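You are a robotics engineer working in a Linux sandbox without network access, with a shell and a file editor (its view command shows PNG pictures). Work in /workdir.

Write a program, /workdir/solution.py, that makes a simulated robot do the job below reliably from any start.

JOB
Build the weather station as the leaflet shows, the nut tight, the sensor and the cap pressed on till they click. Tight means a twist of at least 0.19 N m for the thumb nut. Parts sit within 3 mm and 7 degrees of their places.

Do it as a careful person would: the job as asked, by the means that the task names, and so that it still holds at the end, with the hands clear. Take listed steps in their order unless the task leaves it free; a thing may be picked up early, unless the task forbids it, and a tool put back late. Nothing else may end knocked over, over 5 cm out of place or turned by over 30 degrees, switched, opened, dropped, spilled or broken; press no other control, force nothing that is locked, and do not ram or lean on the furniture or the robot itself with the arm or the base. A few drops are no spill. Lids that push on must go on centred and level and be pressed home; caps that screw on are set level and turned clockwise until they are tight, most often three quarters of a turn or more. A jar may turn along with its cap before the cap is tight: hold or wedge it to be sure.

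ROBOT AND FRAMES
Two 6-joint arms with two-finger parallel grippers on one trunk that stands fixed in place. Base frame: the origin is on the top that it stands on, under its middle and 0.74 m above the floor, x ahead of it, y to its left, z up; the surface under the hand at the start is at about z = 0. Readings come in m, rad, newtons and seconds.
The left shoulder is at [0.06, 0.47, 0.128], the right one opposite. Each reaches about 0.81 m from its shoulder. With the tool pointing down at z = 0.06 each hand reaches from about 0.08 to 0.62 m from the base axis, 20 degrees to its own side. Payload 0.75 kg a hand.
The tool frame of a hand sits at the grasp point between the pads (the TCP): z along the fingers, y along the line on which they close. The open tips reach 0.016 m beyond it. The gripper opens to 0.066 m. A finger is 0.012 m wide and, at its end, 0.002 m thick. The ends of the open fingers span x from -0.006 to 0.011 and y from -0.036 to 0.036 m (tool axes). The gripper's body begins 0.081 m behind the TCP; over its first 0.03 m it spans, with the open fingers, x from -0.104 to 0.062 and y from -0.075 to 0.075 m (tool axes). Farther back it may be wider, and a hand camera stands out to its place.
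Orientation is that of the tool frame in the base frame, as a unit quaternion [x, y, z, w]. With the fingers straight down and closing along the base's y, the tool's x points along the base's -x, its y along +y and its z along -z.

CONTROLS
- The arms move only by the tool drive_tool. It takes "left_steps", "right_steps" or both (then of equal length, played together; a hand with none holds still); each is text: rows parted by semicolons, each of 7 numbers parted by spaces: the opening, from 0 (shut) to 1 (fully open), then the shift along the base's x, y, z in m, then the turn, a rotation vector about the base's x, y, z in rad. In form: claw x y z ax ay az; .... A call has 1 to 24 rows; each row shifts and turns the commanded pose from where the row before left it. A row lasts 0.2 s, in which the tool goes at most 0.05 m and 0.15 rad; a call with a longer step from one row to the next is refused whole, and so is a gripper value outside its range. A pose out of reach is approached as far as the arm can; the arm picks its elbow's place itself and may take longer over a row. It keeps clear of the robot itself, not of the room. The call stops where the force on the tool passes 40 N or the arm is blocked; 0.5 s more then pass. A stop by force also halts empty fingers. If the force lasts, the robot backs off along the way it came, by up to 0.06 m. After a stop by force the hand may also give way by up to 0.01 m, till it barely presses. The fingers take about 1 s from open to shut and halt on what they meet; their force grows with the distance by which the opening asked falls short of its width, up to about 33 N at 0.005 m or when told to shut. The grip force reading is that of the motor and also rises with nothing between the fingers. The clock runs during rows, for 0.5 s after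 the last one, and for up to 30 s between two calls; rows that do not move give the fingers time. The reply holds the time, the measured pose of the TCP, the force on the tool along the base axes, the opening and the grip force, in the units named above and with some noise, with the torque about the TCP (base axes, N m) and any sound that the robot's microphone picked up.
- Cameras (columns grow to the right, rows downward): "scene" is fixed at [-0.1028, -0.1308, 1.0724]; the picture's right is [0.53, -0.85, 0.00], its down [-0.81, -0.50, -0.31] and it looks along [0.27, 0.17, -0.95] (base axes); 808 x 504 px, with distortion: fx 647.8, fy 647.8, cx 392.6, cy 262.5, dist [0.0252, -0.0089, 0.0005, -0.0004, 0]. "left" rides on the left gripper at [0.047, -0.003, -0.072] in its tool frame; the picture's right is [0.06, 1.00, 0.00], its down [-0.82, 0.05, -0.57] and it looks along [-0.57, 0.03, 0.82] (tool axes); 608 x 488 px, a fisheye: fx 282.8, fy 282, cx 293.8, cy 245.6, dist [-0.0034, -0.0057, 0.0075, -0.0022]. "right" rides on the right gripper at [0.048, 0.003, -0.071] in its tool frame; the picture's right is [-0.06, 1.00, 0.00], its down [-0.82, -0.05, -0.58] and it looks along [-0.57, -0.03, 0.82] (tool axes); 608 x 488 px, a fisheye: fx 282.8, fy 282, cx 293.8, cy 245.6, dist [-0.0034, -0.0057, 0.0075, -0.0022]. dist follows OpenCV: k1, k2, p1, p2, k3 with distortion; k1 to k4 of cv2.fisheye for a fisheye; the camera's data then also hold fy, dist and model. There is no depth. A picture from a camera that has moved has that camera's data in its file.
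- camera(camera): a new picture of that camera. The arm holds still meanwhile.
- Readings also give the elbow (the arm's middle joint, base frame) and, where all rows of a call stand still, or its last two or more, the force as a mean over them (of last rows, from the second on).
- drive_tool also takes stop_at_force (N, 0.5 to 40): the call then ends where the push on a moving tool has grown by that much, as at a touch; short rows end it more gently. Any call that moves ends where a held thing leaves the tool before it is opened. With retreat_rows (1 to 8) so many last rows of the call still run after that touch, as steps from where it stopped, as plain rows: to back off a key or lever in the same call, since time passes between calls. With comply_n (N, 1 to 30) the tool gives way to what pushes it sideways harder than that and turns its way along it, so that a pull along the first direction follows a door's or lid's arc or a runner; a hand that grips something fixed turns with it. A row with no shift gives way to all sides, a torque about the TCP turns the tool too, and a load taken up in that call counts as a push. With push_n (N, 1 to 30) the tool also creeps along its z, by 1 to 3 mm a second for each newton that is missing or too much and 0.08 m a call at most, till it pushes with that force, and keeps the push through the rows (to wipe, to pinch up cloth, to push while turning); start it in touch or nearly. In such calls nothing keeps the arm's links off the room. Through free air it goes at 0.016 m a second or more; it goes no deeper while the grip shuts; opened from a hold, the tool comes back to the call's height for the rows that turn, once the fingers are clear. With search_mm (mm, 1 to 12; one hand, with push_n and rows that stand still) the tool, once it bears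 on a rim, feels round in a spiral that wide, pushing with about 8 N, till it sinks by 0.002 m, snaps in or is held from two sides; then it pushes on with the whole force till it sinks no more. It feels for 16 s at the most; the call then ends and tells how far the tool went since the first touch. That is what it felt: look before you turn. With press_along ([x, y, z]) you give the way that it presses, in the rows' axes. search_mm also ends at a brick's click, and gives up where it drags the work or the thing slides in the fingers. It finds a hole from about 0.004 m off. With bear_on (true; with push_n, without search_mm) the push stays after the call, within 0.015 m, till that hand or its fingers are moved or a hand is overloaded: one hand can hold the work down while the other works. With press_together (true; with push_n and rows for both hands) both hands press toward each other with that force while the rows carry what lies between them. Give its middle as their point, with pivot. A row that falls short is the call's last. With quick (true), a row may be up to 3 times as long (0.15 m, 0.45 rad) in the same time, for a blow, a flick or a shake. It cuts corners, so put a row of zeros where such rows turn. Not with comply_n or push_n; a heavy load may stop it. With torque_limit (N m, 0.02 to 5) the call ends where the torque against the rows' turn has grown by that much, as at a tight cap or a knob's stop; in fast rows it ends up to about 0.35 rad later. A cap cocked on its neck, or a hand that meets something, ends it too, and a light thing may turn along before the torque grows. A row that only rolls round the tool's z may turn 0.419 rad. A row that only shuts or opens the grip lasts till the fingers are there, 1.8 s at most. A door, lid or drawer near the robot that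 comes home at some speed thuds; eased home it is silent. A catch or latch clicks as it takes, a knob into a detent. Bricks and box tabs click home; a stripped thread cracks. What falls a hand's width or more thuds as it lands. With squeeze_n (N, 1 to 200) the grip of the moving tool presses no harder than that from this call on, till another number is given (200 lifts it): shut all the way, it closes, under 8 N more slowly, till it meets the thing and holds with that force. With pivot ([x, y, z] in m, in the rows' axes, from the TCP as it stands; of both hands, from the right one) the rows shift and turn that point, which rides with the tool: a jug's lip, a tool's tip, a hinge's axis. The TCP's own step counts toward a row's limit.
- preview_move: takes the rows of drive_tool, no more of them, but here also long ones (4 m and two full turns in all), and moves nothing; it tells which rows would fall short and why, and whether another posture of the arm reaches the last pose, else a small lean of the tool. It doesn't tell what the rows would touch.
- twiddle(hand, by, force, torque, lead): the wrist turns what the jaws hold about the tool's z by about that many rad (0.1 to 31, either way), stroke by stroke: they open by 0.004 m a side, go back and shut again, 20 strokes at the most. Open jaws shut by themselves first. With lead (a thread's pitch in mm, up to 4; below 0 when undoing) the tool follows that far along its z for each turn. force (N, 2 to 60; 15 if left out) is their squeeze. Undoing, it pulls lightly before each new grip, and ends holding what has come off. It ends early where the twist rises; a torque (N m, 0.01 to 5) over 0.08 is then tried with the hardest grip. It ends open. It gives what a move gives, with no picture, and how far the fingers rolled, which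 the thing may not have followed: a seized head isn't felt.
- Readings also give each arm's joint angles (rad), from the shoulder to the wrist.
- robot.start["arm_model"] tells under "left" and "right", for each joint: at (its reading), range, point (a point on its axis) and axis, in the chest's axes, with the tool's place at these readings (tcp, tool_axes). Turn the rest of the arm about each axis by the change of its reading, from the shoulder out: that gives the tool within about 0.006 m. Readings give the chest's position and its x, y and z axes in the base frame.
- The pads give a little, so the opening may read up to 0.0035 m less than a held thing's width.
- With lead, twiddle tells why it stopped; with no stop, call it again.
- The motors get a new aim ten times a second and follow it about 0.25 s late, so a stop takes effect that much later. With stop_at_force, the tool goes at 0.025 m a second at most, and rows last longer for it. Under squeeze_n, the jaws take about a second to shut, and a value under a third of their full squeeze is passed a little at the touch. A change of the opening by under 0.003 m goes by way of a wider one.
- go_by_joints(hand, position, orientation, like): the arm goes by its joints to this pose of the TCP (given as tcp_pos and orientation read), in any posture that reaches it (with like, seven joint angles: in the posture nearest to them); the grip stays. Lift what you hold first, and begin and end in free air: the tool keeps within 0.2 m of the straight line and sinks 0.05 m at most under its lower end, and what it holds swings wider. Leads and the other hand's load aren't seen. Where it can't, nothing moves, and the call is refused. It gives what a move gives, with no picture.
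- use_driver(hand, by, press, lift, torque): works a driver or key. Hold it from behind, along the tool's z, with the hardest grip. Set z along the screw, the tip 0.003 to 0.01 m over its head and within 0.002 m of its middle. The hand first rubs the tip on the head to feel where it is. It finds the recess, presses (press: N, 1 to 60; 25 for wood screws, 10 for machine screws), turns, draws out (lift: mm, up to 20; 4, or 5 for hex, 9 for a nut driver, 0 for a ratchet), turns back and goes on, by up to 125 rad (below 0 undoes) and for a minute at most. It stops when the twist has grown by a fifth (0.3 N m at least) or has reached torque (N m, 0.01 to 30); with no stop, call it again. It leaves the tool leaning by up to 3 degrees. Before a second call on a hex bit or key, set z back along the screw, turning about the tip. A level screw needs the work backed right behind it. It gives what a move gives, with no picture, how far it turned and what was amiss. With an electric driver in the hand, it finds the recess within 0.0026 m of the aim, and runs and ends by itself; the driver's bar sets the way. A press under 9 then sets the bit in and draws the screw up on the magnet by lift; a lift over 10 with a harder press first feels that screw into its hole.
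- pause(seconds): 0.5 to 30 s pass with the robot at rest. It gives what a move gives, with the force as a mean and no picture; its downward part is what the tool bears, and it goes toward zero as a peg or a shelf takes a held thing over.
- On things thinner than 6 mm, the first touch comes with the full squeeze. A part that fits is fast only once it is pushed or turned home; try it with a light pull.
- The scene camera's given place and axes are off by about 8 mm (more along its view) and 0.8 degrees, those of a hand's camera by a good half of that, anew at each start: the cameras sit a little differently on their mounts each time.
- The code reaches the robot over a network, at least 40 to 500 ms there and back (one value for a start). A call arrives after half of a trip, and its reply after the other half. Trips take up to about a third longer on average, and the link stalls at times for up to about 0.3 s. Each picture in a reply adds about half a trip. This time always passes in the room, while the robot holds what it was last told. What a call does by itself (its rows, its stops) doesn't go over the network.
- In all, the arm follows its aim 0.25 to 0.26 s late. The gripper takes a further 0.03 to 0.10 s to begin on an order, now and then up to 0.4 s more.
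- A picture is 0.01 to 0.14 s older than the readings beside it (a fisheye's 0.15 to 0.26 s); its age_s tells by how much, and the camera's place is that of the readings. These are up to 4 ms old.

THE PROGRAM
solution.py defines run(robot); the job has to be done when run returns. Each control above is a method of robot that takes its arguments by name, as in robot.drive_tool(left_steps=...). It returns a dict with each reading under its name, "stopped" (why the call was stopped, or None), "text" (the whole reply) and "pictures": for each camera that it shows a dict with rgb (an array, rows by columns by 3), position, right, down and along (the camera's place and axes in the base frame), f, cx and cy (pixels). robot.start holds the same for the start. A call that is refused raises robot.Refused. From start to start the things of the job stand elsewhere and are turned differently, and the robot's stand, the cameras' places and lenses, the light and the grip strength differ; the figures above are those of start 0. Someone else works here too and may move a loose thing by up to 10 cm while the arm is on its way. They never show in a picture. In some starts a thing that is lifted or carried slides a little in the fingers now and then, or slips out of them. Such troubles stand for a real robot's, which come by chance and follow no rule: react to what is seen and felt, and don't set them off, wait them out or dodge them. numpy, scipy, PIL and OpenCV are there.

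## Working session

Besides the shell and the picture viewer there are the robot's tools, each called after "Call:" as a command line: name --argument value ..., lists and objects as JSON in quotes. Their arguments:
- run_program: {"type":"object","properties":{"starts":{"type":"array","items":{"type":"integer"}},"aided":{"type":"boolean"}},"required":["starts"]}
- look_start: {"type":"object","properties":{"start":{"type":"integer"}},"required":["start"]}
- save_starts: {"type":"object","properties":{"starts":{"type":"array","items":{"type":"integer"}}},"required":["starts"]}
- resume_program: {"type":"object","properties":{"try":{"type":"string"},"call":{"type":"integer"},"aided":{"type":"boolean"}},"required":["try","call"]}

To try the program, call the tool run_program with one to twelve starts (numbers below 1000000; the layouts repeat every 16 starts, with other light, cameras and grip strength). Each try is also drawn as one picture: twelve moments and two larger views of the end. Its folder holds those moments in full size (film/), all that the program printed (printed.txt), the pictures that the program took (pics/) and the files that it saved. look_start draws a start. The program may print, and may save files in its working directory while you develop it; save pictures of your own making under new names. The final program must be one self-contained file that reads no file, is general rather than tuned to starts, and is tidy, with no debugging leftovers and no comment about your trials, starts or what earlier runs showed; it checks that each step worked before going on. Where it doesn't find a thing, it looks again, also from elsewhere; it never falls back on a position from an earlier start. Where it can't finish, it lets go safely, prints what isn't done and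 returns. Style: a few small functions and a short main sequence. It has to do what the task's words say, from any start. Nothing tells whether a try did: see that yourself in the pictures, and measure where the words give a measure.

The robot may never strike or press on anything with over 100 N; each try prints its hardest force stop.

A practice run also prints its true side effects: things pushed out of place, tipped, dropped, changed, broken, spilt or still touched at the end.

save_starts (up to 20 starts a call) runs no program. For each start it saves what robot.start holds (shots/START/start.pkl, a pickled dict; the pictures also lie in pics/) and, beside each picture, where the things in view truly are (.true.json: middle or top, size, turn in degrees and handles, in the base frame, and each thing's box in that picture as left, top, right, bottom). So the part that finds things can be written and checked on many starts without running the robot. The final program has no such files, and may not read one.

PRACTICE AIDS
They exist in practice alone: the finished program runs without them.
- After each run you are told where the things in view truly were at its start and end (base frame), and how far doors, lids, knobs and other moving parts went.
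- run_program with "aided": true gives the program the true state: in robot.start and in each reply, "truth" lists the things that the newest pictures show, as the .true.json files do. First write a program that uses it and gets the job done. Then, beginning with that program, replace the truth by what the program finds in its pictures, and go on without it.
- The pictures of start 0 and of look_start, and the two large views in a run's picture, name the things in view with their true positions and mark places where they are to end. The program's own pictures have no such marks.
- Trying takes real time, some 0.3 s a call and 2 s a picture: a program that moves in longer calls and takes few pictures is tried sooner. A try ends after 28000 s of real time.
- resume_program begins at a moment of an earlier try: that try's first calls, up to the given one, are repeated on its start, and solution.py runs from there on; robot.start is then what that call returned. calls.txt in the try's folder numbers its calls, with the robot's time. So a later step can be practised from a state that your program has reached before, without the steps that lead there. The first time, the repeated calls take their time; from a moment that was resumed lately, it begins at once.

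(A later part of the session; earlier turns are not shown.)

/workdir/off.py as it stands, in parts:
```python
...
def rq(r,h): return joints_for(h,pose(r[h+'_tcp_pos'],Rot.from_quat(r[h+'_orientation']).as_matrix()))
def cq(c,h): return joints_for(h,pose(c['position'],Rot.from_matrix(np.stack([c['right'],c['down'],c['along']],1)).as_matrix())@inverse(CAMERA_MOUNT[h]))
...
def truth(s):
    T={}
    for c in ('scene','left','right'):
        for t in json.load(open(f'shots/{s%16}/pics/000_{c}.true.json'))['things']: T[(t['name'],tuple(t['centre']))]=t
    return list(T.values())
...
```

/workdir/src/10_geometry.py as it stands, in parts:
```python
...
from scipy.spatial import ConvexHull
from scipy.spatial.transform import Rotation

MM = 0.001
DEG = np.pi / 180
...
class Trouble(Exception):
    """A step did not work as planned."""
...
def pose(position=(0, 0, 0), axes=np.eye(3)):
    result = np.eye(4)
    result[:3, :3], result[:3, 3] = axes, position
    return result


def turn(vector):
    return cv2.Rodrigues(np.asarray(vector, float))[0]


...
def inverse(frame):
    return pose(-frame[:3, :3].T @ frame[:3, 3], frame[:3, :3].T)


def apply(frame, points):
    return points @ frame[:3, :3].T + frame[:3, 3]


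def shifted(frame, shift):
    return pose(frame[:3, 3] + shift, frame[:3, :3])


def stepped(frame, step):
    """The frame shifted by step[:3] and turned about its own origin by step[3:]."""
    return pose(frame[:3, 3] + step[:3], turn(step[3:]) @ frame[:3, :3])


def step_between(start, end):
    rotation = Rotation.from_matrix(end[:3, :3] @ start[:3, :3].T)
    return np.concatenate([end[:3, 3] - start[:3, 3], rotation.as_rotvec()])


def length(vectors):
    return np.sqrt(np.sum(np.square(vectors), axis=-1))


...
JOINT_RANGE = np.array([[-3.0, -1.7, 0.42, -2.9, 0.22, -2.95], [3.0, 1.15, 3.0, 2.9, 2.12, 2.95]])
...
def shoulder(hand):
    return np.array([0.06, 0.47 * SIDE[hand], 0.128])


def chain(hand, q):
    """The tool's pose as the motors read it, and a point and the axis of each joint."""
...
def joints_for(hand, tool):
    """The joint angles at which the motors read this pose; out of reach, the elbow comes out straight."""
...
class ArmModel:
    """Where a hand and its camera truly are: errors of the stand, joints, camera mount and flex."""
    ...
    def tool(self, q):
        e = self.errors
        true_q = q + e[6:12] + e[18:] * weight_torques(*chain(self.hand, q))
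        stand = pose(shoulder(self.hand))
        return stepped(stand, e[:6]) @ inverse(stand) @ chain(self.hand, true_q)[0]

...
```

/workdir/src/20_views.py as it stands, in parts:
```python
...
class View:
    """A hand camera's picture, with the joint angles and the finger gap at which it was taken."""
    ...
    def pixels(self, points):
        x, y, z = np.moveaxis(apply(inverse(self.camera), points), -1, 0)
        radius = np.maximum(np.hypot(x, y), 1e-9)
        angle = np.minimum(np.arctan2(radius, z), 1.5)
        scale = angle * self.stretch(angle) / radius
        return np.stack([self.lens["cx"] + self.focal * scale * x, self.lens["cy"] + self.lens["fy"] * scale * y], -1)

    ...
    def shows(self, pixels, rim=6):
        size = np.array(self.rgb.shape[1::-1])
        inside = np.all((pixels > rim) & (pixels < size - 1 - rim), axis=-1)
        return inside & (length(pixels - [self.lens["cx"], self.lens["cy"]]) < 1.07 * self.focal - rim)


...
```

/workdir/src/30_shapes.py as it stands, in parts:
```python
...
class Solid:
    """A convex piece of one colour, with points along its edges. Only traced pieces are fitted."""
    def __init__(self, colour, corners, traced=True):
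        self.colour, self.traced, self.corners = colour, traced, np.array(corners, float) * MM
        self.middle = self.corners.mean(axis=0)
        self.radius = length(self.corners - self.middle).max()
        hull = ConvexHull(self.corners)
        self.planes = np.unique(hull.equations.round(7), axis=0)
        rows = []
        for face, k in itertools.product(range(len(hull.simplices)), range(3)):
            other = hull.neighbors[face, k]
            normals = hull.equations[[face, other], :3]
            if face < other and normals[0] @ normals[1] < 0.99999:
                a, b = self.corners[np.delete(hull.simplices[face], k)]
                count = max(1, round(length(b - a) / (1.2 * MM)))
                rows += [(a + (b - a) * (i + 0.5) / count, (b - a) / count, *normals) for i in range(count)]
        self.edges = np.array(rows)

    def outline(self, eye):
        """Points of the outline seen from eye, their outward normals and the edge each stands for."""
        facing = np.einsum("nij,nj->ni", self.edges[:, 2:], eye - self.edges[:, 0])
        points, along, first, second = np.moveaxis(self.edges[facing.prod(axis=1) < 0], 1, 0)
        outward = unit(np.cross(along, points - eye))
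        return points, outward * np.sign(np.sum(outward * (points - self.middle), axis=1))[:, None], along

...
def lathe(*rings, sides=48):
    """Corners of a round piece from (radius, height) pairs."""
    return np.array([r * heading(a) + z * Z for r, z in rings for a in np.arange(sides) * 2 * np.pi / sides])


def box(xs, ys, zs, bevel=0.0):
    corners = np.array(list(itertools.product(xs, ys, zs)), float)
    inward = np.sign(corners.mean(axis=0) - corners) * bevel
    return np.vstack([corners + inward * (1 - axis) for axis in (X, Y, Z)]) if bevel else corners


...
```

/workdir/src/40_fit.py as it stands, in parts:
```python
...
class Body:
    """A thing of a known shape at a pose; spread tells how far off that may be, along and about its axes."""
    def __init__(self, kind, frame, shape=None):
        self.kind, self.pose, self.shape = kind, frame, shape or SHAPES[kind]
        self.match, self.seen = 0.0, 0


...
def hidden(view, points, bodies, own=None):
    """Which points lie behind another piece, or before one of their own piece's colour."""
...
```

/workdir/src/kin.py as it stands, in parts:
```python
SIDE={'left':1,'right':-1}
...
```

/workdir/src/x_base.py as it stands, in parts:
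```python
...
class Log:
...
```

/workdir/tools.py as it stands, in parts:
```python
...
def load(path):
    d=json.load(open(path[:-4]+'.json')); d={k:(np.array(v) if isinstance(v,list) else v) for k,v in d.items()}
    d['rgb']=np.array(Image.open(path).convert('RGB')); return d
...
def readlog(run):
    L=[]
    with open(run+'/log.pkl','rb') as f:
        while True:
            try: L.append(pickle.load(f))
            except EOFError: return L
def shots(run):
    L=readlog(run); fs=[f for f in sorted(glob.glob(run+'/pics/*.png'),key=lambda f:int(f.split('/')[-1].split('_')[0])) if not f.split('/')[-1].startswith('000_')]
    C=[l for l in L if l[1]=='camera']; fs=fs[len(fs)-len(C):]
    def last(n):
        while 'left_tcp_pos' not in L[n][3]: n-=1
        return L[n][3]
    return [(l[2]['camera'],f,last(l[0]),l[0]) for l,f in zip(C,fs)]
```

View /workdir/v/leaf.png

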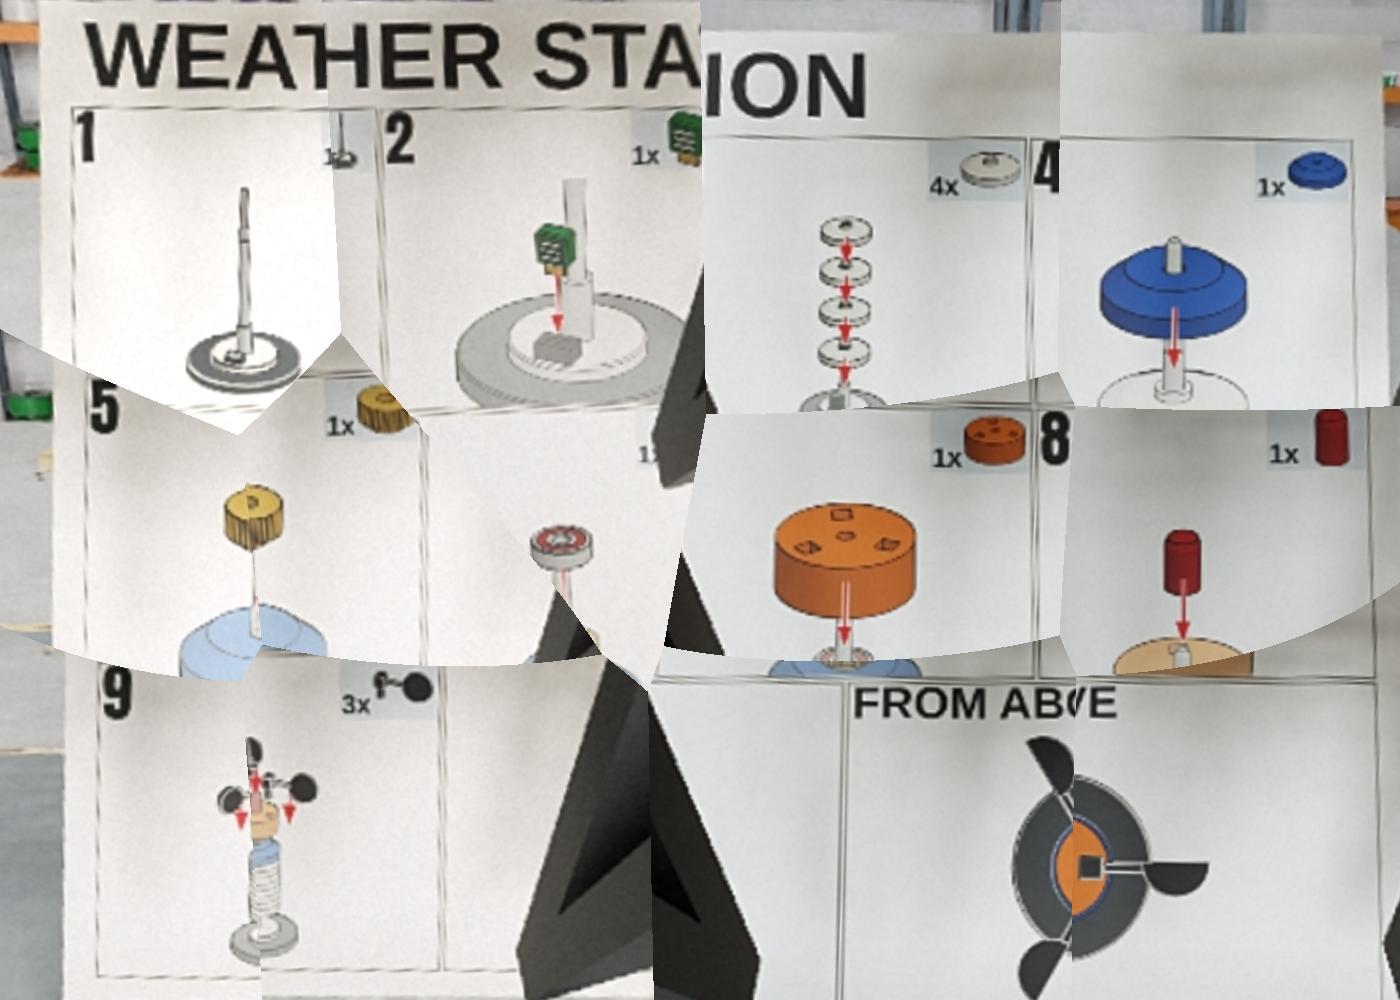

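```bash
cd /workdir; python -c "
exec(open('off.py').read())
ab={'mast foot':'F','louvre dish':'L','roof dish':'R','ball bearing':'B','rotor hub':'H','wind cup':'C','humidity sensor':'S','thumb nut':'N','mast cap':'K','parts board':'P','leaflet':'Lf'}
for s in range(16):
    print(s,' '.join('%s(%d,%d%s)'%(ab[t['name']],t['centre'][0]*100,t['centre'][1]*100,',%d'%t['yaw'] if ab[t['name']] in 'FCS' else '') for t in truth(s)))
"
```

```text
0 F(32,0,-7) L(15,5) L(34,9) L(12,34) L(15,19) R(38,27) B(25,-20) H(35,-41) C(41,-17,55) C(45,-29,-35) C(21,-20,141) S(41,-38,-9) N(18,-10) K(37,20) P(29,-24) Lf(56,-2)
1 F(30,2,-87) L(7,13) L(32,13) L(36,25) L(18,27) R(33,39) B(26,-15) H(20,-25) C(48,-19,58) C(19,3,29) C(12,-9,102) S(39,-5,14) N(17,-8) K(22,16) P(30,-19) Lf(54,11)
2 F(25,0,-8) L(14,21) L(37,-1) L(18,34) L(33,18) R(13,-1) B(25,-20) H(42,-33) C(11,-10,118) C(34,-18,169) C(38,-13,-48) S(39,-26,5) N(17,-24) K(36,-7) Lf(57,-5) P(29,-24)
3 F(12,-1,92) L(26,1) L(0,16) L(6,28) L(17,24) R(27,33) B(10,-20) H(15,-27) C(-8,-24,-152) C(30,-29,-83) C(27,-21,17) S(23,6,-35) N(23,-10) K(30,-40) Lf(43,4) P(14,-24)
4 F(24,1,-118) L(37,32) L(27,27) L(7,13) L(15,22) R(32,45) B(20,-15) H(15,-27) C(37,-13,-103) C(38,7,-158) C(6,-3,-142) S(23,-21,-53) N(37,-28) K(21,16) Lf(54,2) P(24,-19)
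5 F(25,12,-85) L(27,30) L(40,3) L(35,46) L(39,26) R(23,44) B(25,-10) H(39,-24) C(40,-7,-144) C(8,9,107) C(41,-37,4) S(35,1,79) N(34,8) K(7,-15) P(29,-14) Lf(57,13)
6 F(24,6,-102) L(22,29) L(28,19) L(26,41) L(42,28) R(12,28) B(26,-8) H(22,-15) C(41,-5,118) C(23,-35,65) C(37,-37,-35) S(29,-22,-63) N(16,-10) K(36,4) P(30,-12) Lf(57,0)
7 F(15,5,113) L(-1,10) L(19,17) L(0,27) L(16,28) R(26,36) B(13,-20) H(7,-31) C(20,-6,-146) C(37,-28,-43) C(32,-38,-14) S(7,-14,48) N(31,-9) K(36,-18) Lf(49,2) P(17,-25)
8 F(29,0,103) L(22,34) L(31,34) L(36,18) L(9,19) R(27,11) B(25,-20) H(17,-15) C(9,9,122) C(24,-30,-7) C(41,-21,43) S(37,-39,-71) N(28,-33) K(17,-42) Lf(54,-10) P(29,-24)
9 F(13,0,72) L(10,16) L(10,35) L(26,9) L(31,30) R(21,19) B(20,-20) H(19,-27) C(3,-21,-131) C(33,-16,1) C(32,-4,53) S(18,-39,154) N(16,-10) K(44,-33) Lf(51,6) P(24,-24)
10 F(22,2,63) L(23,14) L(34,16) L(20,33) L(36,36) R(27,34) B(25,-15) H(41,-21) C(33,-38,-166) C(44,-2,100) C(22,-32,-50) S(36,0,-72) N(17,-19) K(10,-14) P(29,-19) Lf(58,-8)
11 F(21,3,-96) L(14,13) L(2,32) L(2,10) L(28,27) R(23,43) B(20,-15) H(31,0) C(24,15,-151) C(27,-22,11) C(2,-21,-10) S(13,6,-130) N(15,-11) K(38,-34) Lf(50,-1) P(24,-19)
12 F(27,10,-84) L(39,6) L(31,27) L(13,15) L(27,41) R(36,39) B(20,-7) H(15,-23) C(46,-18,-46) C(16,-35,-97) C(53,-7,66) S(31,-15,111) N(42,-7) K(39,-1) Lf(55,19) P(24,-12)
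13 F(21,11,122) L(44,34) L(13,-2) L(39,24) L(10,27) R(26,29) B(25,-10) H(30,-23) C(19,-12,64) C(40,11,-8) C(30,-37,-146) S(23,0,-52) N(39,-21) K(31,6) P(29,-14) Lf(57,-1)
14 F(30,9,105) L(15,14) L(34,21) L(23,30) L(45,34) R(14,32) B(25,-10) H(41,3) C(42,-15,-3) C(12,-28,-81) C(17,5,80) S(20,-13,-89) N(33,-2) K(43,16) P(29,-14) Lf(56,5)
15 F(17,4,32) L(30,29) L(6,20) L(29,14) L(29,0) R(6,31) B(20,-15) H(15,-32) C(39,-17,97) C(2,-9,137) C(25,-19,146) S(29,-15,58) N(33,-29) K(36,17) Lf(53,7) P(24,-19)
```

```bash
cd /workdir; cat > a6.py <<'E'
exec(open('off.py').read())
L=readlog('runs/005_start0'); h='right'
ds=[-60,0,0,0,0,0,0,1,2,3,4,5,6,7,8,10,12,14,10,6,2,-2,-4,-6,-8,-10,-12,-14,-16,-18,-20,-22,-22,-22,-22,0,2,4,6,-20,6,-20,6,6]
D=[l for l in L if l[1]=='drive_tool' and 'right_steps' in l[2]]
q0=None
for d,l in zip(ds,D):
    r=l[3]; q=rq(r,h); T,P,A=chain(h,q); F=np.array(r[h+'_wrist_force']); M=np.array(r[h+'_ft_torque'])
    tau=np.cross(A,T[:3,3]-P)@F+A@M
    if d==0 and q0 is None: q0=q
    if q0 is not None: print('%4d %6.1f'%(d,r['time_s']),' '.join('%5.1f'%v for v in (q-q0)*1000),'|',' '.join('%5.2f'%v for v in tau))
print(D[3][3]['text'])
E
python a6.py
```

```text
   0    5.6   0.0   0.0   0.0   0.0   0.0   0.0 | -0.00 -1.75 -1.77 -0.20 -0.68 -0.09
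   0    6.5  -0.0  -0.2   1.6   1.0   0.7   0.6 |  0.27 -1.80 -1.60 -0.08 -0.47 -0.07
   0    7.4  -0.3   0.6   0.8   2.4   2.2  -0.3 |  0.19 -1.28 -1.19 -0.08 -0.38 -0.10
   0    8.3  -0.5   0.4   2.0   2.5   1.2  -0.4 |  0.02 -1.53 -1.43 -0.11 -0.44 -0.06
   0    9.2  -0.2  -0.1   4.0   2.2  -0.2   0.1 | -0.19 -1.50 -1.36 -0.21 -0.40 -0.06
   0   10.1  -0.8   0.9   3.4   4.2   1.3  -3.1 |  0.21 -1.47 -1.11 -0.02 -0.24 -0.05
   1   11.0   2.0   1.7   3.0   1.7   1.0   5.1 | -0.45 -1.30 -1.59 -0.16 -0.62  0.05
   2   11.9   1.3   0.7   5.0   9.7  -0.0   3.7 | -0.10 -1.77 -1.90 -0.18 -0.71 -0.07
   3   12.8   2.5   1.0   4.9   6.3   4.0   6.8 | -0.19 -1.11 -0.79 -0.05 -0.31  0.04
   4   13.7   4.6   0.6   6.9   6.5   4.2   8.8 | -0.55 -1.15 -1.38 -0.17 -0.59  0.04
   5   14.6   4.3   0.6   8.7   8.3   6.6   3.4 |  0.23 -0.80 -0.24 -0.03 -0.09 -0.05
   6   15.5   6.4   4.3   6.8   8.1   9.8   4.5 | -0.06 -1.58 -1.97 -0.10 -0.75 -0.03
   7   16.4   7.0   6.3   8.5  14.5  11.6   3.0 | -0.25 -0.51  0.52 -0.07  0.29  0.01
   8   17.3   8.0   8.6   6.5  16.3  15.0   4.3 | -0.40 -0.54 -0.25 -0.03  0.03  0.06
  10   18.2  12.8  11.3   6.8  13.2  19.5  12.8 |  0.03 -0.78 -0.17  0.13 -0.05  0.04
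  12   19.1  14.5  11.5   7.7  12.4  23.1  17.4 | -0.28 -0.98 -0.45 -0.08 -0.17  0.02
  14   20.0  15.2  12.3  12.6  17.4  21.6  17.5 |  0.35 -1.62 -1.98  0.01 -0.64 -0.03
  10   20.9  14.5  13.0  12.2  15.9  22.3  17.3 | -0.16 -0.09  1.32  0.11  0.91  0.06
   6   21.8   7.5  12.3  12.9  14.0  18.0   8.3 |  0.33  0.25  0.57  0.14  0.53  0.01
   2   22.7   3.7  13.6  11.1  13.5  14.7   3.9 |  0.11  1.27  2.69  0.23  1.55  0.08
  -2   23.6   0.7  11.5  10.1   6.3   8.6   0.5 |  0.40  2.13  2.30  0.35  0.91  0.09
  -4   24.7  -0.7  12.6   5.1  -0.8   7.2  -2.1 |  0.47  1.79  1.40  0.18  0.44 -0.01
  -6   25.6  -3.4  12.0   3.1   1.7   7.1  -7.6 |  0.36  2.10  2.27  0.07  0.73 -0.07
  -8   26.5  -4.8  11.4   3.8   2.1   2.2  -9.9 |  0.35  1.80  0.54  0.21 -0.17  0.03
 -10   27.4  -5.6  10.4   0.5   0.2   3.1 -10.1 |  0.74  1.43  0.35  0.28 -0.12 -0.01
 -12   28.3 -10.7  10.7  -4.7   4.2   4.8 -19.5 |  0.17  2.45  1.89  0.08  0.49 -0.01
 -14   29.2 -11.7   5.4  -2.4   2.1  -7.9 -19.4 | -0.07  1.12 -0.72  0.09 -0.69  0.08
 -16   30.1 -13.4   5.7  -4.0  -2.7  -7.9 -21.5 |  0.48  2.36  1.53  0.35  0.03  0.07
 -18   31.0 -15.8   4.0 -10.5  -7.0  -6.7 -19.0 | -0.20  1.79 -0.04  0.05 -0.60  0.05
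 -20   31.9 -15.1   1.2  -9.4 -16.4 -10.1 -14.2 | -0.21  2.49  1.47  0.09 -0.01  0.07
 -22   32.8 -18.7   1.6 -14.2 -13.0  -8.5 -20.9 |  0.03  2.46  1.71 -0.03  0.23 -0.04
 -22   33.7 -18.8   1.9 -16.2 -12.9  -6.8 -21.1 | -0.06  2.50  1.62 -0.04  0.15 -0.03
 -22   34.6 -18.4   1.8 -16.3 -14.3  -8.3 -20.2 |  0.63  2.85  1.81  0.22  0.13 -0.03
 -22   35.5 -19.1   0.2 -14.8 -12.9 -11.3 -22.2 |  0.12  2.15  1.31  0.02  0.07 -0.05
   0   36.6  -0.1   0.2  -1.0   2.0  -0.3  -0.7 |  0.39 -1.31 -1.93 -0.03 -1.03 -0.10
   2   37.5   2.9   4.2   0.8   1.5  12.5   6.7 | -0.22 -0.12  1.26 -0.14  0.64 -0.05
   4   38.4   3.5   5.0   1.6   4.1  14.4   4.5 |  0.03 -1.46 -2.13  0.01 -0.73  0.03
   6   39.4   4.2   4.0   3.7   8.1  13.1   6.7 | -0.34 -1.14 -1.24 -0.32 -0.50 -0.08
 -20   40.2 -13.4   2.6 -10.1 -10.9  -3.8 -20.0 | -0.00  2.41  1.43  0.17  0.21  0.07
   6   41.1   8.8   4.3   0.3   2.5  11.2  12.3 | -0.04 -1.37 -1.39 -0.12 -0.63 -0.01
 -20   42.0 -14.8   4.0 -15.3 -13.2   1.1 -16.3 |  0.01  2.85  1.93  0.21  0.40  0.10
   6   42.9   7.0   3.8  -2.0   5.7  15.4   4.7 |  0.17 -1.57 -1.43 -0.07 -0.56 -0.06
   6   43.8   6.3   5.4  -2.3   9.1  19.2   5.6 |  0.16 -0.98 -0.64 -0.08 -0.29 -0.06
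time_s: 7.4
left_tcp_pos: [0.3306, 0.2984, 0.2523]
left_orientation: [-0.002, 1.0, -0.003, -0.002]
left_wrist_force: [7.9, -4.9, 2.9]
left_mean force: [7.61, -5.11, 2.88]
left_ft_torque: [0.0, -0.09, 0.02]
left_finger_gap: 0.0659
left_grasp_force: 0.1
left_joint angles: [0.56, -0.127, 0.0, 1.635, 0.007, 1.634, 0.564]
left_elbow: [0.078, 0.4591, 0.4329]
right_tcp_pos: [0.301, -0.1197, 0.2217]
right_orientation: [-0.414, 0.883, 0.097, 0.199]
right_wrist_force: [-0.2, 0.2, 2.7]
right_mean force: [0.46, 0.51, 3.47]
right_ft_torque: [0.06, -0.16, 0.07]
right_finger_gap: 0.0659
right_grasp_force: 0.0
right_joint angles: [0.988, -0.063, 0.0, 1.731, -0.049, 1.028, 0.126]
right_elbow: [0.0819, -0.4361, 0.4311]
right joints allow a turn about the tool's z of: [2.793, -3.142]
chest position: [-0.0001, -0.0001, 0.1278]
chest axes: [[1.0, 0.0, 0.0], [0.0, 1.0, 0.0], [0.0, 0.0, 1.0]]
```

```bash
cd /workdir; cat > a6.py <<'E'
exec(open('off.py').read())
for run in ('005_start0','004_start0','004_start3','004_start4'):
  L=readlog('runs/'+run)
  for h in SIDE:
    A_,B_,Tq=[],[],[]; prev=None; cmd=None
    for n,name,kw,r in L:
        if h+'_tcp_pos' not in r: continue
        q=rq(r,h); T,P,A=chain(h,q); tau=np.cross(A,T[:3,3]-P)@np.array(r[h+'_wrist_force'])+A@np.array(r[h+'_ft_torque'])
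        if cmd is None: cmd=T
        if name=='go_by_joints': cmd=T; prev=None
        if h+'_steps' not in kw or name!='drive_tool': continue
        for row in kw[h+'_steps'].split(';'): cmd=stepped(cmd,np.array(row.split(),float)[1:])
        lead=joints_for(h,cmd)-q
        if prev is not None and abs(lead-prev[0]).max()<.05: A_.append(tau-prev[1]); B_.append(lead-prev[0]); Tq.append(np.r_[tau,q-prev[2]])
        prev=(lead,tau,q); cmd=chain(h,q+np.clip(lead,-.015,.015))[0]; prev=(np.clip(lead,-.015,.015),tau,q)
    if len(A_)<10: continue
    A_,B_,Tq=np.array(A_),np.array(B_)*1000,np.array(Tq)
    print(run,h,len(A_))
    k=np.sum(A_*B_,0)/np.sum(A_*A_,0); print(' mrad/Nm',k.round(1),'rev',(np.sum(B_*B_,0)/np.sum(A_*B_,0)).round(1),'sd',B_.std(0).round(1),'res',(B_-k*A_).std(0).round(1))
    print(' sat',[ (round(Tq[Tq[:,6+j]>.01,j].mean(),2).item(),round(Tq[Tq[:,6+j]<-.01,j].mean(),2).item(),round(Tq[Tq[:,6+j]>.01,j].std(),2).item()) for j in range(6)])
E
python a6.py 2>/dev/null
```

```text
005_start0 right 94
 mrad/Nm [  0.3  -6.1  -1.9 -10.7  -3.   -1.1] rev [  176.5    -6.9    -5.2   -61.6   -24.4 -3643.1] sd [2.1 8.  4.6 4.1 5.  4. ] res [2.1 2.7 3.7 3.7 4.6 4. ]
 sat [(0.05, 0.03, 0.15), (-1.46, nan, 0.28), (-1.47, 1.59, 0.25), (-0.15, 0.17, 0.07), (-0.48, 0.06, 0.43), (-0.07, 0.08, 0.03)]
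004_start0 left 39
 mrad/Nm [ 0.5  2.  -2.8  1.8  2.4 62.6] rev [427.   96.   -4.8 453.5  18.3 877.1] sd [ 8.7 13.9 15.7 13.  15.2 13.7] res [ 8.7 13.8 10.  13.  14.1 13.2]
 sat [(-0.01, 0.14, 0.49), (0.43, -0.17, 0.79), (-2.3, 3.34, 1.6), (-0.06, -0.01, 0.32), (1.24, -0.63, 1.31), (-0.0, 0.01, 0.04)]
004_start0 right 36
 mrad/Nm [ 1.8 -2.6 -1.8 -0.5  2.3  9.7] rev [   51.8   -41.4    -4.9 -2677.4    19.9  3858. ] sd [ 6.2 12.5 11.4 13.4 14.1 13.9] res [ 6.1 12.1  9.  13.4 13.2 13.8]
 sat [(-0.25, 0.0, 0.37), (0.39, 0.3, 0.89), (-1.95, 3.22, 1.77), (0.04, 0.1, 0.27), (0.71, -0.6, 1.38), (-0.01, -0.01, 0.05)]
004_start3 left 39
 mrad/Nm [ -0.5  -3.9  -0.7   8.2  -1.5 137.9] rev [-199.9  -26.8  -13.9  105.7  -23.7  567.3] sd [ 9.9 14.3 14.6 11.7 16.  16.1] res [ 9.9 13.2 14.2 11.2 15.5 14. ]
 sat [(0.09, 0.01, 0.54), (0.63, -0.25, 0.96), (-2.09, 3.3, 1.81), (0.01, 0.01, 0.3), (1.38, -0.23, 1.66), (-0.01, 0.01, 0.04)]
004_start3 right 37
 mrad/Nm [ 1.5 -2.6 -1.8 -7.9  1.5 63.8] rev [ 185.3  -74.7   -5.5 -433.2   17.5  773.6] sd [10.3 12.3 11.9 16.2 11.8 17.4] res [10.3 12.1  9.7 16.  11.3 16.7]
 sat [(0.05, 0.07, 0.31), (0.4, 0.09, 0.6), (-1.55, 2.79, 1.93), (-0.04, -0.05, 0.28), (0.87, -0.5, 1.56), (-0.02, 0.01, 0.06)]
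004_start4 left 37
 mrad/Nm [ -1.8   1.6  -1.4  10.3   0.8 115.2] rev [-106.5  290.    -3.4  175.3   27.6  540.3] sd [ 8.2 13.3  8.9 12.7 11.1 14.1] res [ 8.1 13.3  6.7 12.4 10.9 12.5]
 sat [(0.04, 0.18, 0.46), (0.44, 0.14, 0.6), (-2.59, 2.55, 0.65), (-0.0, 0.03, 0.17), (0.62, -0.82, 1.52), (-0.01, 0.02, 0.02)]
004_start4 right 38
 mrad/Nm [ 4.5 -0.  -2.1 -0.8 -0.8 94.9] rev [   29.9 -4128.8    -4.1 -1106.5   -29.2   621.7] sd [ 7.6 11.5 14.7 12.1 14.2 13.9] res [ 7.  11.5 10.4 12.  14.  12.8]
 sat [(0.0, 0.11, 0.61), (0.88, -0.3, 0.5), (-2.59, 3.6, 1.59), (-0.04, -0.01, 0.24), (0.67, -0.3, 2.04), (0.01, 0.01, 0.04)]
```

```bash
cd /workdir; sed -i 's/tau=np.cross(A,T\[:3,3\]-P)/tau=np.cross(A,P[3]-P)/' a6.py; python a6.py 2>/dev/null | head -12
```

```text
005_start0 right 94
 mrad/Nm [  0.4  -6.   -3.4 -11.7  -8.1  -1.1] rev [  184.3    -6.9    -5.6  -120.7   -33.  -3643.1] sd [2.1 8.  4.6 4.1 5.  4. ] res [2.1 2.9 2.9 3.9 4.3 4. ]
 sat [(0.04, 0.01, 0.12), (-1.21, nan, 0.12), (-1.17, 1.68, 0.12), (-0.12, 0.11, 0.02), (-0.33, 0.34, 0.03), (-0.07, 0.08, 0.03)]
004_start0 left 39
 mrad/Nm [ -7.   -5.4  -6.3 -62.5  -4.1  62.6] rev [-112.4  -10.8  -10.5 -202.1 -333.   877.1] sd [ 8.7 13.9 15.7 13.  15.2 13.7] res [ 8.4  9.9  9.9 10.8 15.1 13.2]
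 sat [(-0.12, 0.05, 0.15), (-1.17, 0.94, 0.32), (-1.03, 1.45, 0.69), (-0.07, 0.07, 0.06), (-0.24, 0.05, 0.15), (-0.0, 0.01, 0.04)]
004_start0 right 36
 mrad/Nm [ -3.4  -4.1  -4.6 -24.8 -14.6   9.7] rev [-108.9   -7.4  -11.7 -228.5  -53.8 3858. ] sd [ 6.2 12.5 11.4 13.4 14.1 13.9] res [ 6.1  8.3  8.9 12.6 11.8 13.8]
 sat [(-0.13, 0.06, 0.19), (-1.29, 1.38, 0.32), (-0.83, 1.47, 0.77), (-0.1, 0.1, 0.07), (-0.3, 0.19, 0.18), (-0.01, -0.01, 0.05)]
004_start3 left 39
 mrad/Nm [ -2.2  -2.5  -2.8 -28.2  -1.5 137.9] rev [ -443.1   -17.8   -19.6  -312.4 -1003.7   567.3] sd [ 9.9 14.3 14.6 11.7 16.  16.1] res [ 9.9 13.3 13.6 11.1 16.  14. ]
 sat [(-0.02, 0.01, 0.19), (-1.27, 1.01, 0.42), (-1.01, 1.26, 0.76), (-0.09, 0.09, 0.03), (-0.27, 0.11, 0.05), (-0.01, 0.01, 0.04)]
```

```bash
cd /workdir; cat runs/004_start3/pics/$(ls runs/004_start3/pics | grep json | sed -n 20p); python -c "
exec(open('off.py').read())
for s in (0,3,4):
  for hh in SIDE:
    D=[]
    for h,f,r,n in shots(f'runs/004_start{s}'):
        if h==hh:
            c=json.load(open(f[:-4]+'.json')); D.append(step_between(pose(),inverse(chain(h,rq(r,h))[0])@chain(h,cq(c,h))[0]))
    D=np.array(D)*1000; print(s,hh,D.mean(0).round(2),D.std(0).round(2))
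"; free -m
```

```text
{"position": [0.3437, 0.3656, 0.1706], "right": [0.9512, 0.3076, 0.0242], "down": [0.218, -0.7252, 0.6532], "along": [0.2185, -0.616, -0.7569], "f": 282.8, "cx": 293.8, "cy": 245.6, "fy": 282.0, "dist": [-0.0034, -0.0057, 0.0075, -0.0022], "model": "fisheye", "age_s": 0.236}0 left [-0.28 -0.14 -0.13  0.11 -1.28  0.41] [0.28 0.38 0.21 1.71 1.31 0.95]
0 right [-0.36 -0.34  0.02  1.1  -0.39  0.08] [0.48 0.42 0.18 1.01 1.4  1.01]
3 left [ 0.33  0.37 -0.11 -0.04 -0.1  -0.26] [0.32 0.44 0.36 1.07 0.95 0.81]
3 right [ 0.73  0.18 -0.06  0.26 -0.18 -0.45] [0.47 0.46 0.33 1.08 1.11 1.1 ]
4 left [-0.06  0.09 -0.08 -0.07  1.37 -0.15] [0.25 0.28 0.19 1.16 1.15 1.54]
4 right [-0.28  0.21  0.1  -1.36  0.57  0.36] [0.36 0.41 0.21 1.09 0.91 0.96]
               total        used        free      shared  buff/cache   available
Mem:            3984         349        3591          13         262        3635
Swap:              0           0           0
```

```bash
cd /workdir; cat > src/45_space.py <<'E'


# ---------------------------------------------------------------- free space

ROOMY = 25 * MM
PALM = np.array([[0, -45, -100, 40], [0, 0, -100, 40], [0, 45, -100, 40], [45, 0, -85, 25], [-85, 0, -112, 35],
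                 [0, 0, -150, 40], [0, 0, -200, 45]]) * MM
FINGER = np.array([[0, 3, 10, 10], [0, 17, -40, 25]]) * MM


def hand_balls(gap):
    """Balls (x, y, z, radius) that fill the hand, in the tool's axes."""
    finger = FINGER + [0, gap / 2, 0, 0]
    return np.vstack([finger, finger * [1, -1, 1, 1], PALM])


def placed(frame, balls):
    return np.column_stack([apply(frame, balls[:, :3]), balls[:, 3]])


def rod(start, end, radii):
    return np.column_stack([np.linspace(start, end, len(radii)), np.array(radii) * MM])


def link_balls(hand, q):
    root, _, elbow, wrist, _, _ = chain(hand, q)[1]
    return np.vstack([rod(root, elbow, [75, 55, 45, 45, 50, 60]), rod(elbow, wrist, [60, 58, 50, 35, 35, 42, 45, 45])[1:-1]])


def ball_gap(first, second):
    return (cdist(first[:, :3], second[:, :3]) - first[:, 3:] - second[:, 3]).min(initial=ROOMY)


def body_gap(balls, bodies):
    """The least distance between the balls and the table or the bodies, up to ROOMY."""
    least = min(ROOMY, np.min(balls[:, 2] - balls[:, 3]))
    apart = cdist([body.pose[:3, 3] for body in bodies], balls[:, :3]) - balls[:, 3]
    for body, distances in zip(bodies, apart):
        near = balls[distances < body.radius + least]
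        if len(near):
            local = (near[:, :3] - body.pose[:3, 3]) @ body.pose[:3, :3]
            least = min(least, *(np.min(solid.distance(local) - near[:, 3]) for solid in body.shape))
    return least


def between(start, end, stride=0.05):
    return np.linspace(start, end, int(length((end - start) * [1, 1, 0.8, 0.5, 0.5, 0.3]) / stride) + 2)[1:]


def find_way(room, start, end):
    """Joint angles to pass on a way from start to end; room(q) tells how much room the arm has at q."""
    ends = [(q, room(q)) for q in (start, end)]

    def free(way, wanted):
        return all(room(q) > min(wanted, *(have + 0.04 * length(q - at) - 3 * MM for at, have in ends)) for q in way)

    if free(between(start, end), 0.9 * ROOMY):
        return [end]
    dice, trees = np.random.default_rng(0), ([[start]], [[end]])
    for boldness in np.linspace(0, 1, 200):
        via = start + (end - start) * np.clip(dice.uniform(-0.3, 1.3), 0, 1)
        via = np.clip(via + dice.normal([0, -0.6, -0.2, 0, 0, 0], [1, 0.7, 1, 1, 1, 1]) * (0.25 + 0.6 * boldness), *JOINT_RANGE)
        wanted, reached = (0.9 - 0.5 * boldness) * ROOMY, []
        for tree in trees if free([via], wanted) else ():
            nearest = sorted(tree, key=lambda way: length(way[-1] - via) + 0.5 * len(way))[:2]
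            way = next((way for way in nearest if free(between(way[-1], via), wanted)), None)
            if way:
                tree.append(way + [via])
                reached.append(way)
        if len(reached) == 2:
            return reached[0][1:] + [via] + reached[1][::-1]
    return None
E
cat > src/50_arm.py <<'E'


# ---------------------------------------------------------------- driving an arm

OPEN = 66 * MM


class Arm:
    """One arm. Its joints trail their command, so moves allow for the friction that the motors read."""
    SOFTNESS = np.array([4, 6.0, 4.6, 16, 8, 10]) * 1e-3
    FRICTION = np.array([0.3, 1.3, 1.4, 0.11, 0.3, 0.07])

    def __init__(self, robot, hand, things):
        self.robot, self.hand, self.things = robot, hand, things
        self.model, self.balance = ArmModel(hand), np.ones(3)
        self.other = self.held = self.grip = None
        self.opening = OPEN
        self.note(robot.start)

    def note(self, reply):
        read = pose(reply[f"{self.hand}_tcp_pos"], Rotation.from_quat(reply[f"{self.hand}_orientation"]).as_matrix())
        self.q, self.gap = joints_for(self.hand, read), reply[f"{self.hand}_finger_gap"]
        self.tool, self.force = self.model.tool(self.q), np.array(reply[f"{self.hand}_wrist_force"])
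        _, points, axes = chain(self.hand, self.q)
        self.lead = -self.SOFTNESS * (np.cross(axes, points[3] - points) @ self.force + axes @ reply[f"{self.hand}_ft_torque"])
        if self.held:
            self.held.pose = self.tool @ self.grip

    def call(self, control, **arguments):
        reply = getattr(self.robot, control)(**arguments)
        self.note(reply)
        self.other.note(reply)
        return reply

    def drive(self, steps, **options):
        rows = [" ".join(f"{value:.5f}" for value in (self.opening / OPEN, *step)) for step in steps]
        for first in range(0, len(rows), 24):
            reply = self.call("drive_tool", **{f"{self.hand}_steps": ";".join(rows[first:first + 24])}, **options)
            if reply["stopped"]:
                break
        return reply

    def follow(self, way, pace=45 * MM, **options):
        """Passes these joint angles, overcoming the friction and then easing off so that the arm stays."""
        last_step = way[-1] - (way[-2] if len(way) > 1 else self.q)
        lead = self.SOFTNESS * self.FRICTION * np.tanh(last_step / 0.003)
        aims, steps = [self.q + self.lead] + [q + lead for q in way], []
        for start, end in zip(aims, aims[1:]):
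            for count in itertools.count(2):
                tools = [chain(self.hand, q)[0] for q in np.linspace(start, end, count)]
                part = np.array([step_between(a, b) for a, b in zip(tools, tools[1:])])
                if length(part[:, :3]).max() < pace and length(part[:, 3:]).max() < 0.14:
                    steps += list(part)
                    break
        ease = step_between(tools[-1], chain(self.hand, way[-1] + lead * [1, 0.2, 0.2, 1, 1, 1])[0])
        return self.drive(steps + [np.zeros(6), np.zeros(6), ease], **options)

    def balls(self, q=None, gap=None):
        q = self.q if q is None else q
        balls = hand_balls(self.gap if gap is None else gap)
        if self.held:
            balls = np.vstack([balls, placed(self.grip, self.held.balls)])
        return placed(self.model.tool(q), balls), link_balls(self.hand, q)

    def room(self, q, others=np.zeros((0, 4))):
        """How far the arm is at these joint angles from the things, itself and the other balls."""
        hand, links = self.balls(q)
        whole = np.vstack([hand, links[3:]])
        return min(body_gap(whole, [thing for thing in self.things if thing is not self.held]),
                   ball_gap(hand, links[:8]), ball_gap(whole, others))

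    def travel(self, q):
        others = np.vstack(self.other.balls())
        way = find_way(lambda at: self.room(at, others), self.q, q)
        if way is None:
            raise Trouble(f"the {self.hand} arm finds no free way")
        if self.follow(way)["stopped"]:
            raise Trouble(f"the {self.hand} arm was stopped on its way")

    def look(self):
        picture = self.robot.camera(camera=self.hand)["pictures"][self.hand]
        return View(picture, self.model, self.q, self.gap, self.balance)


def pointing(yaw, tilt=0.0, roll=0.0):
    """The axes of a tool that points down, then leans by tilt toward the heading yaw."""
    return turn(yaw * Z) @ turn((np.pi - tilt) * Y) @ turn(roll * Z)
E
python - <<'E'
import re
s=open('src/10_geometry.py').read().replace("from scipy.spatial.transform","from scipy.spatial.distance import cdist\nfrom scipy.spatial.transform"); open('src/10_geometry.py','w').write(s)
s=open('src/30_shapes.py').read().replace('''    def outline(self, eye):''','''    def distance(self, points):
        return np.max(points @ self.planes[:, :3].T + self.planes[:, 3], axis=1)

    def outline(self, eye):''').replace("if face < other and normals","if traced and face < other and normals"); open('src/30_shapes.py','w').write(s)
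s=open('src/40_fit.py').read().replace('''        self.match, self.seen = 0.0, 0
''','''        self.radius = max(length(solid.corners).max() for solid in self.shape)
        self.match, self.seen = 0.0, 0
'''); open('src/40_fit.py','w').write(s)
E
cat > src/e4.py <<'E'
SURVEY=[(.30,.30,.25,0,0,0),(.30,.44,.22,-15,-10,0),(.30,.42,.13,55,35,0),(.22,.31,.22,135,-15,0),(.07,.22,.23,120,-20,0),(.10,.21,.24,20,10,0),(.19,.15,.25,60,-25,0),(.27,.05,.25,20,25,0),(.31,.20,.25,10,-20,0),(.30,.14,.29,35,70,75),(.29,.15,.29,75,65,-70),(.27,.15,.25,115,20,0),(.30,.24,.24,-50,15,0),(.22,.29,.15,20,30,0)]
def fixtures():
    return [Body('post',pose(),[Solid('black',lathe((25,0),(25,1000),sides=12),False),Solid('black',lathe((55,0),(55,30),sides=12),False)])]+[Body('stand',pose(shoulder(h)*[1,1,0]),[Solid('black',lathe((100,0),(100,80),sides=12),False)]) for h in SIDE]
def unseen():
    return Body('unseen',pose(),[Solid('white',box((80,380),(-60,180),(0,172)),False),Solid('white',box((-150,600),(-550,550),(0,35)),False),Solid('white',np.vstack([box((330,700),(-330,420),(0,1)),box((465,700),(-330,420),(264,265))]),False)])
def spose(h,x,y,z,a,t,r): S=SIDE[h]; return pose([x,y*S,z],pointing(-S*a*DEG,t*DEG,S*r*DEG))
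def run(robot):
    robot=Log(robot); things=fixtures()+[unseen()]
    L,R=arms=[Arm(robot,h,things) for h in SIDE]; L.other,R.other=R,L
    out=open('dev.txt','w')
    for arm in sorted(arms,key=lambda a:-abs(a.tool[1,3])): arm.travel(joints_for(arm.hand,spose(arm.hand,*SURVEY[0])))
    for arm in arms:
        for row in SURVEY:
            T=spose(arm.hand,*row); t=time.process_time(); arm.travel(joints_for(arm.hand,T)); arm.look()
            print(arm.hand,row,(step_between(arm.tool,T)*1000).round(1),(arm.lead*1000).round(1),round(time.process_time()-t,2),file=out,flush=True)
    for arm in arms:
        T=spose(arm.hand,.27,.05,.23,50,25,0); arm.travel(joints_for(arm.hand,T))
        for d in ([0,0,0],[.002,-.001,-.01],[0,0,-.012]):
            for k in range(4):
                G=shifted(T,d); arm.follow([joints_for(arm.hand,G)]); print('settle',k,(step_between(arm.tool,G)*1000).round(1),(arm.lead*1000).round(1),file=out,flush=True)
            arm.call('pause',seconds=3); print('rest  ',9,(step_between(arm.tool,G)*1000).round(1),(arm.lead*1000).round(1),file=out,flush=True)
        arm.travel(joints_for(arm.hand,spose(arm.hand,*SURVEY[0])))
E
cat > a7.py <<'E'
exec(open('off.py').read()); exec(open('src/e4.py').read())
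class Rb: pass
xs,ys=np.meshgrid(np.arange(.55,-.13,-.05),np.arange(.5,-.51,-.05),indexing='ij'); P=np.stack([xs,ys,0*xs],-1).reshape(-1,3); cover=np.zeros(len(P),int)
fing=lambda g:[Solid('black',np.vstack([box((-8,13),(s*(g-1),s*(g+4)),(17,17.1)),box((-25,25),(s*(g-1),s*(g+45)),(-50,-80))]),False) for s in (-1,1)]
for s in range(16):
    rb=Rb(); rb.start=pickle.load(open(f'shots/{s}/start.pkl','rb')); things=fixtures()+[unseen()]
    L,R=arms=[Arm(rb,h,things) for h in SIDE]; L.other,R.other=R,L
    for arm in sorted(arms,key=lambda a:-abs(a.tool[1,3])):
        q=joints_for(arm.hand,spose(arm.hand,*SURVEY[0])); o=np.vstack(arm.other.balls()); t=time.time(); w=find_way(lambda at:arm.room(at,o),arm.q,q); print(s,arm.hand,round(arm.room(arm.q,o)*1000),w and len(w),round(time.time()-t,2),end='; '); arm.q=q
print()
for arm in arms:
    for row in SURVEY:
        q=joints_for(arm.hand,spose(arm.hand,*row)); o=np.vstack(arm.other.balls()); w=find_way(lambda at:arm.room(at,o),arm.q,q); arm.q=q
        print(row,q.round(2),((q>JOINT_RANGE[0])&(q<JOINT_RANGE[1])).all(),round(arm.room(q,o)*1000),w and len(w))
        v=View(rb.start['pictures'][arm.hand],arm.model,q,.066); d=v.camera[:3,3]-P
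        cover+=v.shows(v.pixels(P),20)&~hidden(v,P,[Body('h',v.tool,fing(33))]+things[:3])&(d[:,2]/length(d)>.7)
print(cover.reshape(xs.shape))
E
export OMP_NUM_THREADS=1; python a7.py
```

```text
0 right 25 1 0.0; 0 left 25 1 0.01; 1 left 25 1 0.0; 1 right 25 1 0.01; 2 right 25 1 0.0; 2 left 25 1 0.01; 3 right 25 1 0.0; 3 left 25 1 0.01; 4 right 25 1 0.0; 4 left 24 1 0.01; 5 right 25 1 0.01; 5 left 25 1 0.0; 6 left 25 1 0.0; 6 right 25 1 0.0; 7 right 25 1 0.0; 7 left 25 1 0.01; 8 right 25 1 0.0; 8 left 25 1 0.01; 9 right 25 1 0.0; 9 left 25 1 0.01; 10 right 25 1 0.01; 10 left 25 1 0.01; 11 right 25 1 0.0; 11 left 25 1 0.01; 12 right 25 1 0.0; 12 left 25 1 0.01; 13 left 25 1 0.0; 13 right 25 1 0.01; 14 left 25 1 0.0; 14 right 25 1 0.01; 15 right 25 1 0.0; 15 left 25 1 0.01; 
(0.3, 0.3, 0.25, 0, 0, 0) [-0.62 -0.21  1.73  0.    1.62 -0.62] True 25 1
(0.3, 0.44, 0.22, -15, -10, 0) [-0.08 -0.28  1.9  -0.06  1.68 -0.34] True 25 1
(0.3, 0.42, 0.13, 55, 35, 0) [ 0.25 -0.5   2.51 -0.68  1.01  1.54] True 25 1
(0.22, 0.31, 0.22, 135, -15, 0) [-1.01 -0.42  2.03  0.26  1.59  1.34] True 25 1
(0.07, 0.22, 0.23, 120, -20, 0) [-1.65 -0.16  1.79  0.15  1.83  0.46] True 25 1
(0.1, 0.21, 0.24, 20, 10, 0) [-1.54 -0.37  1.91  0.16  1.53 -1.19] True 25 1
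(0.19, 0.15, 0.25, 60, -25, 0) [-1.16  0.24  1.24 -0.05  2.09 -0.13] True 25 1
(0.27, 0.05, 0.25, 20, 25, 0) [-1.25  0.18  1.33  0.34  1.36 -0.92] True 25 1
(0.31, 0.2, 0.25, 10, -20, 0) [-0.73  0.23  1.24 -0.2   1.97 -0.6 ] True 25 1
(0.3, 0.14, 0.29, 35, 70, 75) [-1.2  -0.37  2.18  1.3   0.57 -0.16] True 25 1
(0.29, 0.15, 0.29, 75, 65, -70) [-0.67 -0.4   2.15 -1.08  0.66  0.06] True 25 1
(0.27, 0.15, 0.25, 115, 20, 0) [-0.82 -0.03  1.57 -0.32  1.47  1.2 ] True 25 1
(0.3, 0.24, 0.24, -50, 15, 0) [-0.92 -0.07  1.63  0.26  1.63 -1.78] True 25 1
(0.22, 0.29, 0.15, 20, 30, 0) [-1.14 -0.63  2.48  0.45  0.96 -1.  ] True 25 1
(0.3, 0.3, 0.25, 0, 0, 0) [ 0.62 -0.21  1.73 -0.    1.62  0.62] True 25 1
(0.3, 0.44, 0.22, -15, -10, 0) [ 0.08 -0.28  1.9   0.06  1.68  0.34] True 25 1
(0.3, 0.42, 0.13, 55, 35, 0) [-0.25 -0.5   2.51  0.68  1.01 -1.54] True 25 1
(0.22, 0.31, 0.22, 135, -15, 0) [ 1.01 -0.42  2.03 -0.26  1.59 -1.34] True 25 1
(0.07, 0.22, 0.23, 120, -20, 0) [ 1.65 -0.16  1.79 -0.15  1.83 -0.46] True 25 1
(0.1, 0.21, 0.24, 20, 10, 0) [ 1.54 -0.37  1.91 -0.16  1.53  1.19] True 25 1
(0.19, 0.15, 0.25, 60, -25, 0) [1.16 0.24 1.24 0.05 2.09 0.13] True 25 1
(0.27, 0.05, 0.25, 20, 25, 0) [ 1.25  0.18  1.33 -0.34  1.36  0.92] True 25 1
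(0.31, 0.2, 0.25, 10, -20, 0) [0.73 0.23 1.24 0.2  1.97 0.6 ] True 25 1
(0.3, 0.14, 0.29, 35, 70, 75) [ 1.2  -0.37  2.18 -1.3   0.57  0.16] True 25 1
(0.29, 0.15, 0.29, 75, 65, -70) [ 0.67 -0.4   2.15  1.08  0.66 -0.06] True 25 1
(0.27, 0.15, 0.25, 115, 20, 0) [ 0.82 -0.03  1.57  0.32  1.47 -1.2 ] True 25 1
(0.3, 0.24, 0.24, -50, 15, 0) [ 0.92 -0.07  1.63 -0.26  1.63  1.78] True 25 1
(0.22, 0.29, 0.15, 20, 30, 0) [ 1.14 -0.63  2.48 -0.45  0.96  1.  ] True 25 1
[[ 1  1  2  1  2  2  3  2  1  1  2  1  1  2  3  2  2  1  2  1  1]
 [ 1  1  2  2  4  4  4  2  2  4  2  4  2  2  4  4  4  2  2  1  1]
 [ 1  1  3  4  4  4  6  5  6  9 10  9  6  5  6  4  4  4  3  1  1]
 [ 2  3  4  4  5  5  7  6  9 11 10 11  9  6  6  5  5  4  4  3  2]
 [ 3  6  6  5  7  8  8  9  9 11 12 11  9  9  8  8  7  5  6  6  3]
 [ 3  5  8  9  8  8  9 10 10 11 12 11 10 10  9  8  8  9  8  5  3]
 [ 4  7  8 10  9  9  9  9  8  9 12  9  8  9  9  9  9 10  8  7  4]
 [ 5  7  7  9  8  8 10  9  8  7  6  7  8  9 10  8  8  9  7  7  5]
 [ 0  0  6  6  6  5  6  6  6  8  8  8  6  6  6  5  6  6  6  0  0]
 [ 0  0  0  5  5  6  6  6  5  7  8  7  5  6  6  6  5  5  0  0  0]
 [ 0  0  0  2  2  5  5  5  4  6  0  6  4  5  5  5  2  2  0  0  0]
 [ 0  0  0  1  2  4  4  4  3  0  0  0  3  4  4  4  2  1  0  0  0]
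 [ 0  1  1  1  2  1  2  2  2  2  0  2  2  2  2  1  2  1  1  1  0]
 [ 1  1  1  1  0  1  1  2  2  2  4  2  2  2  1  1  0  1  1  1  1]]
```

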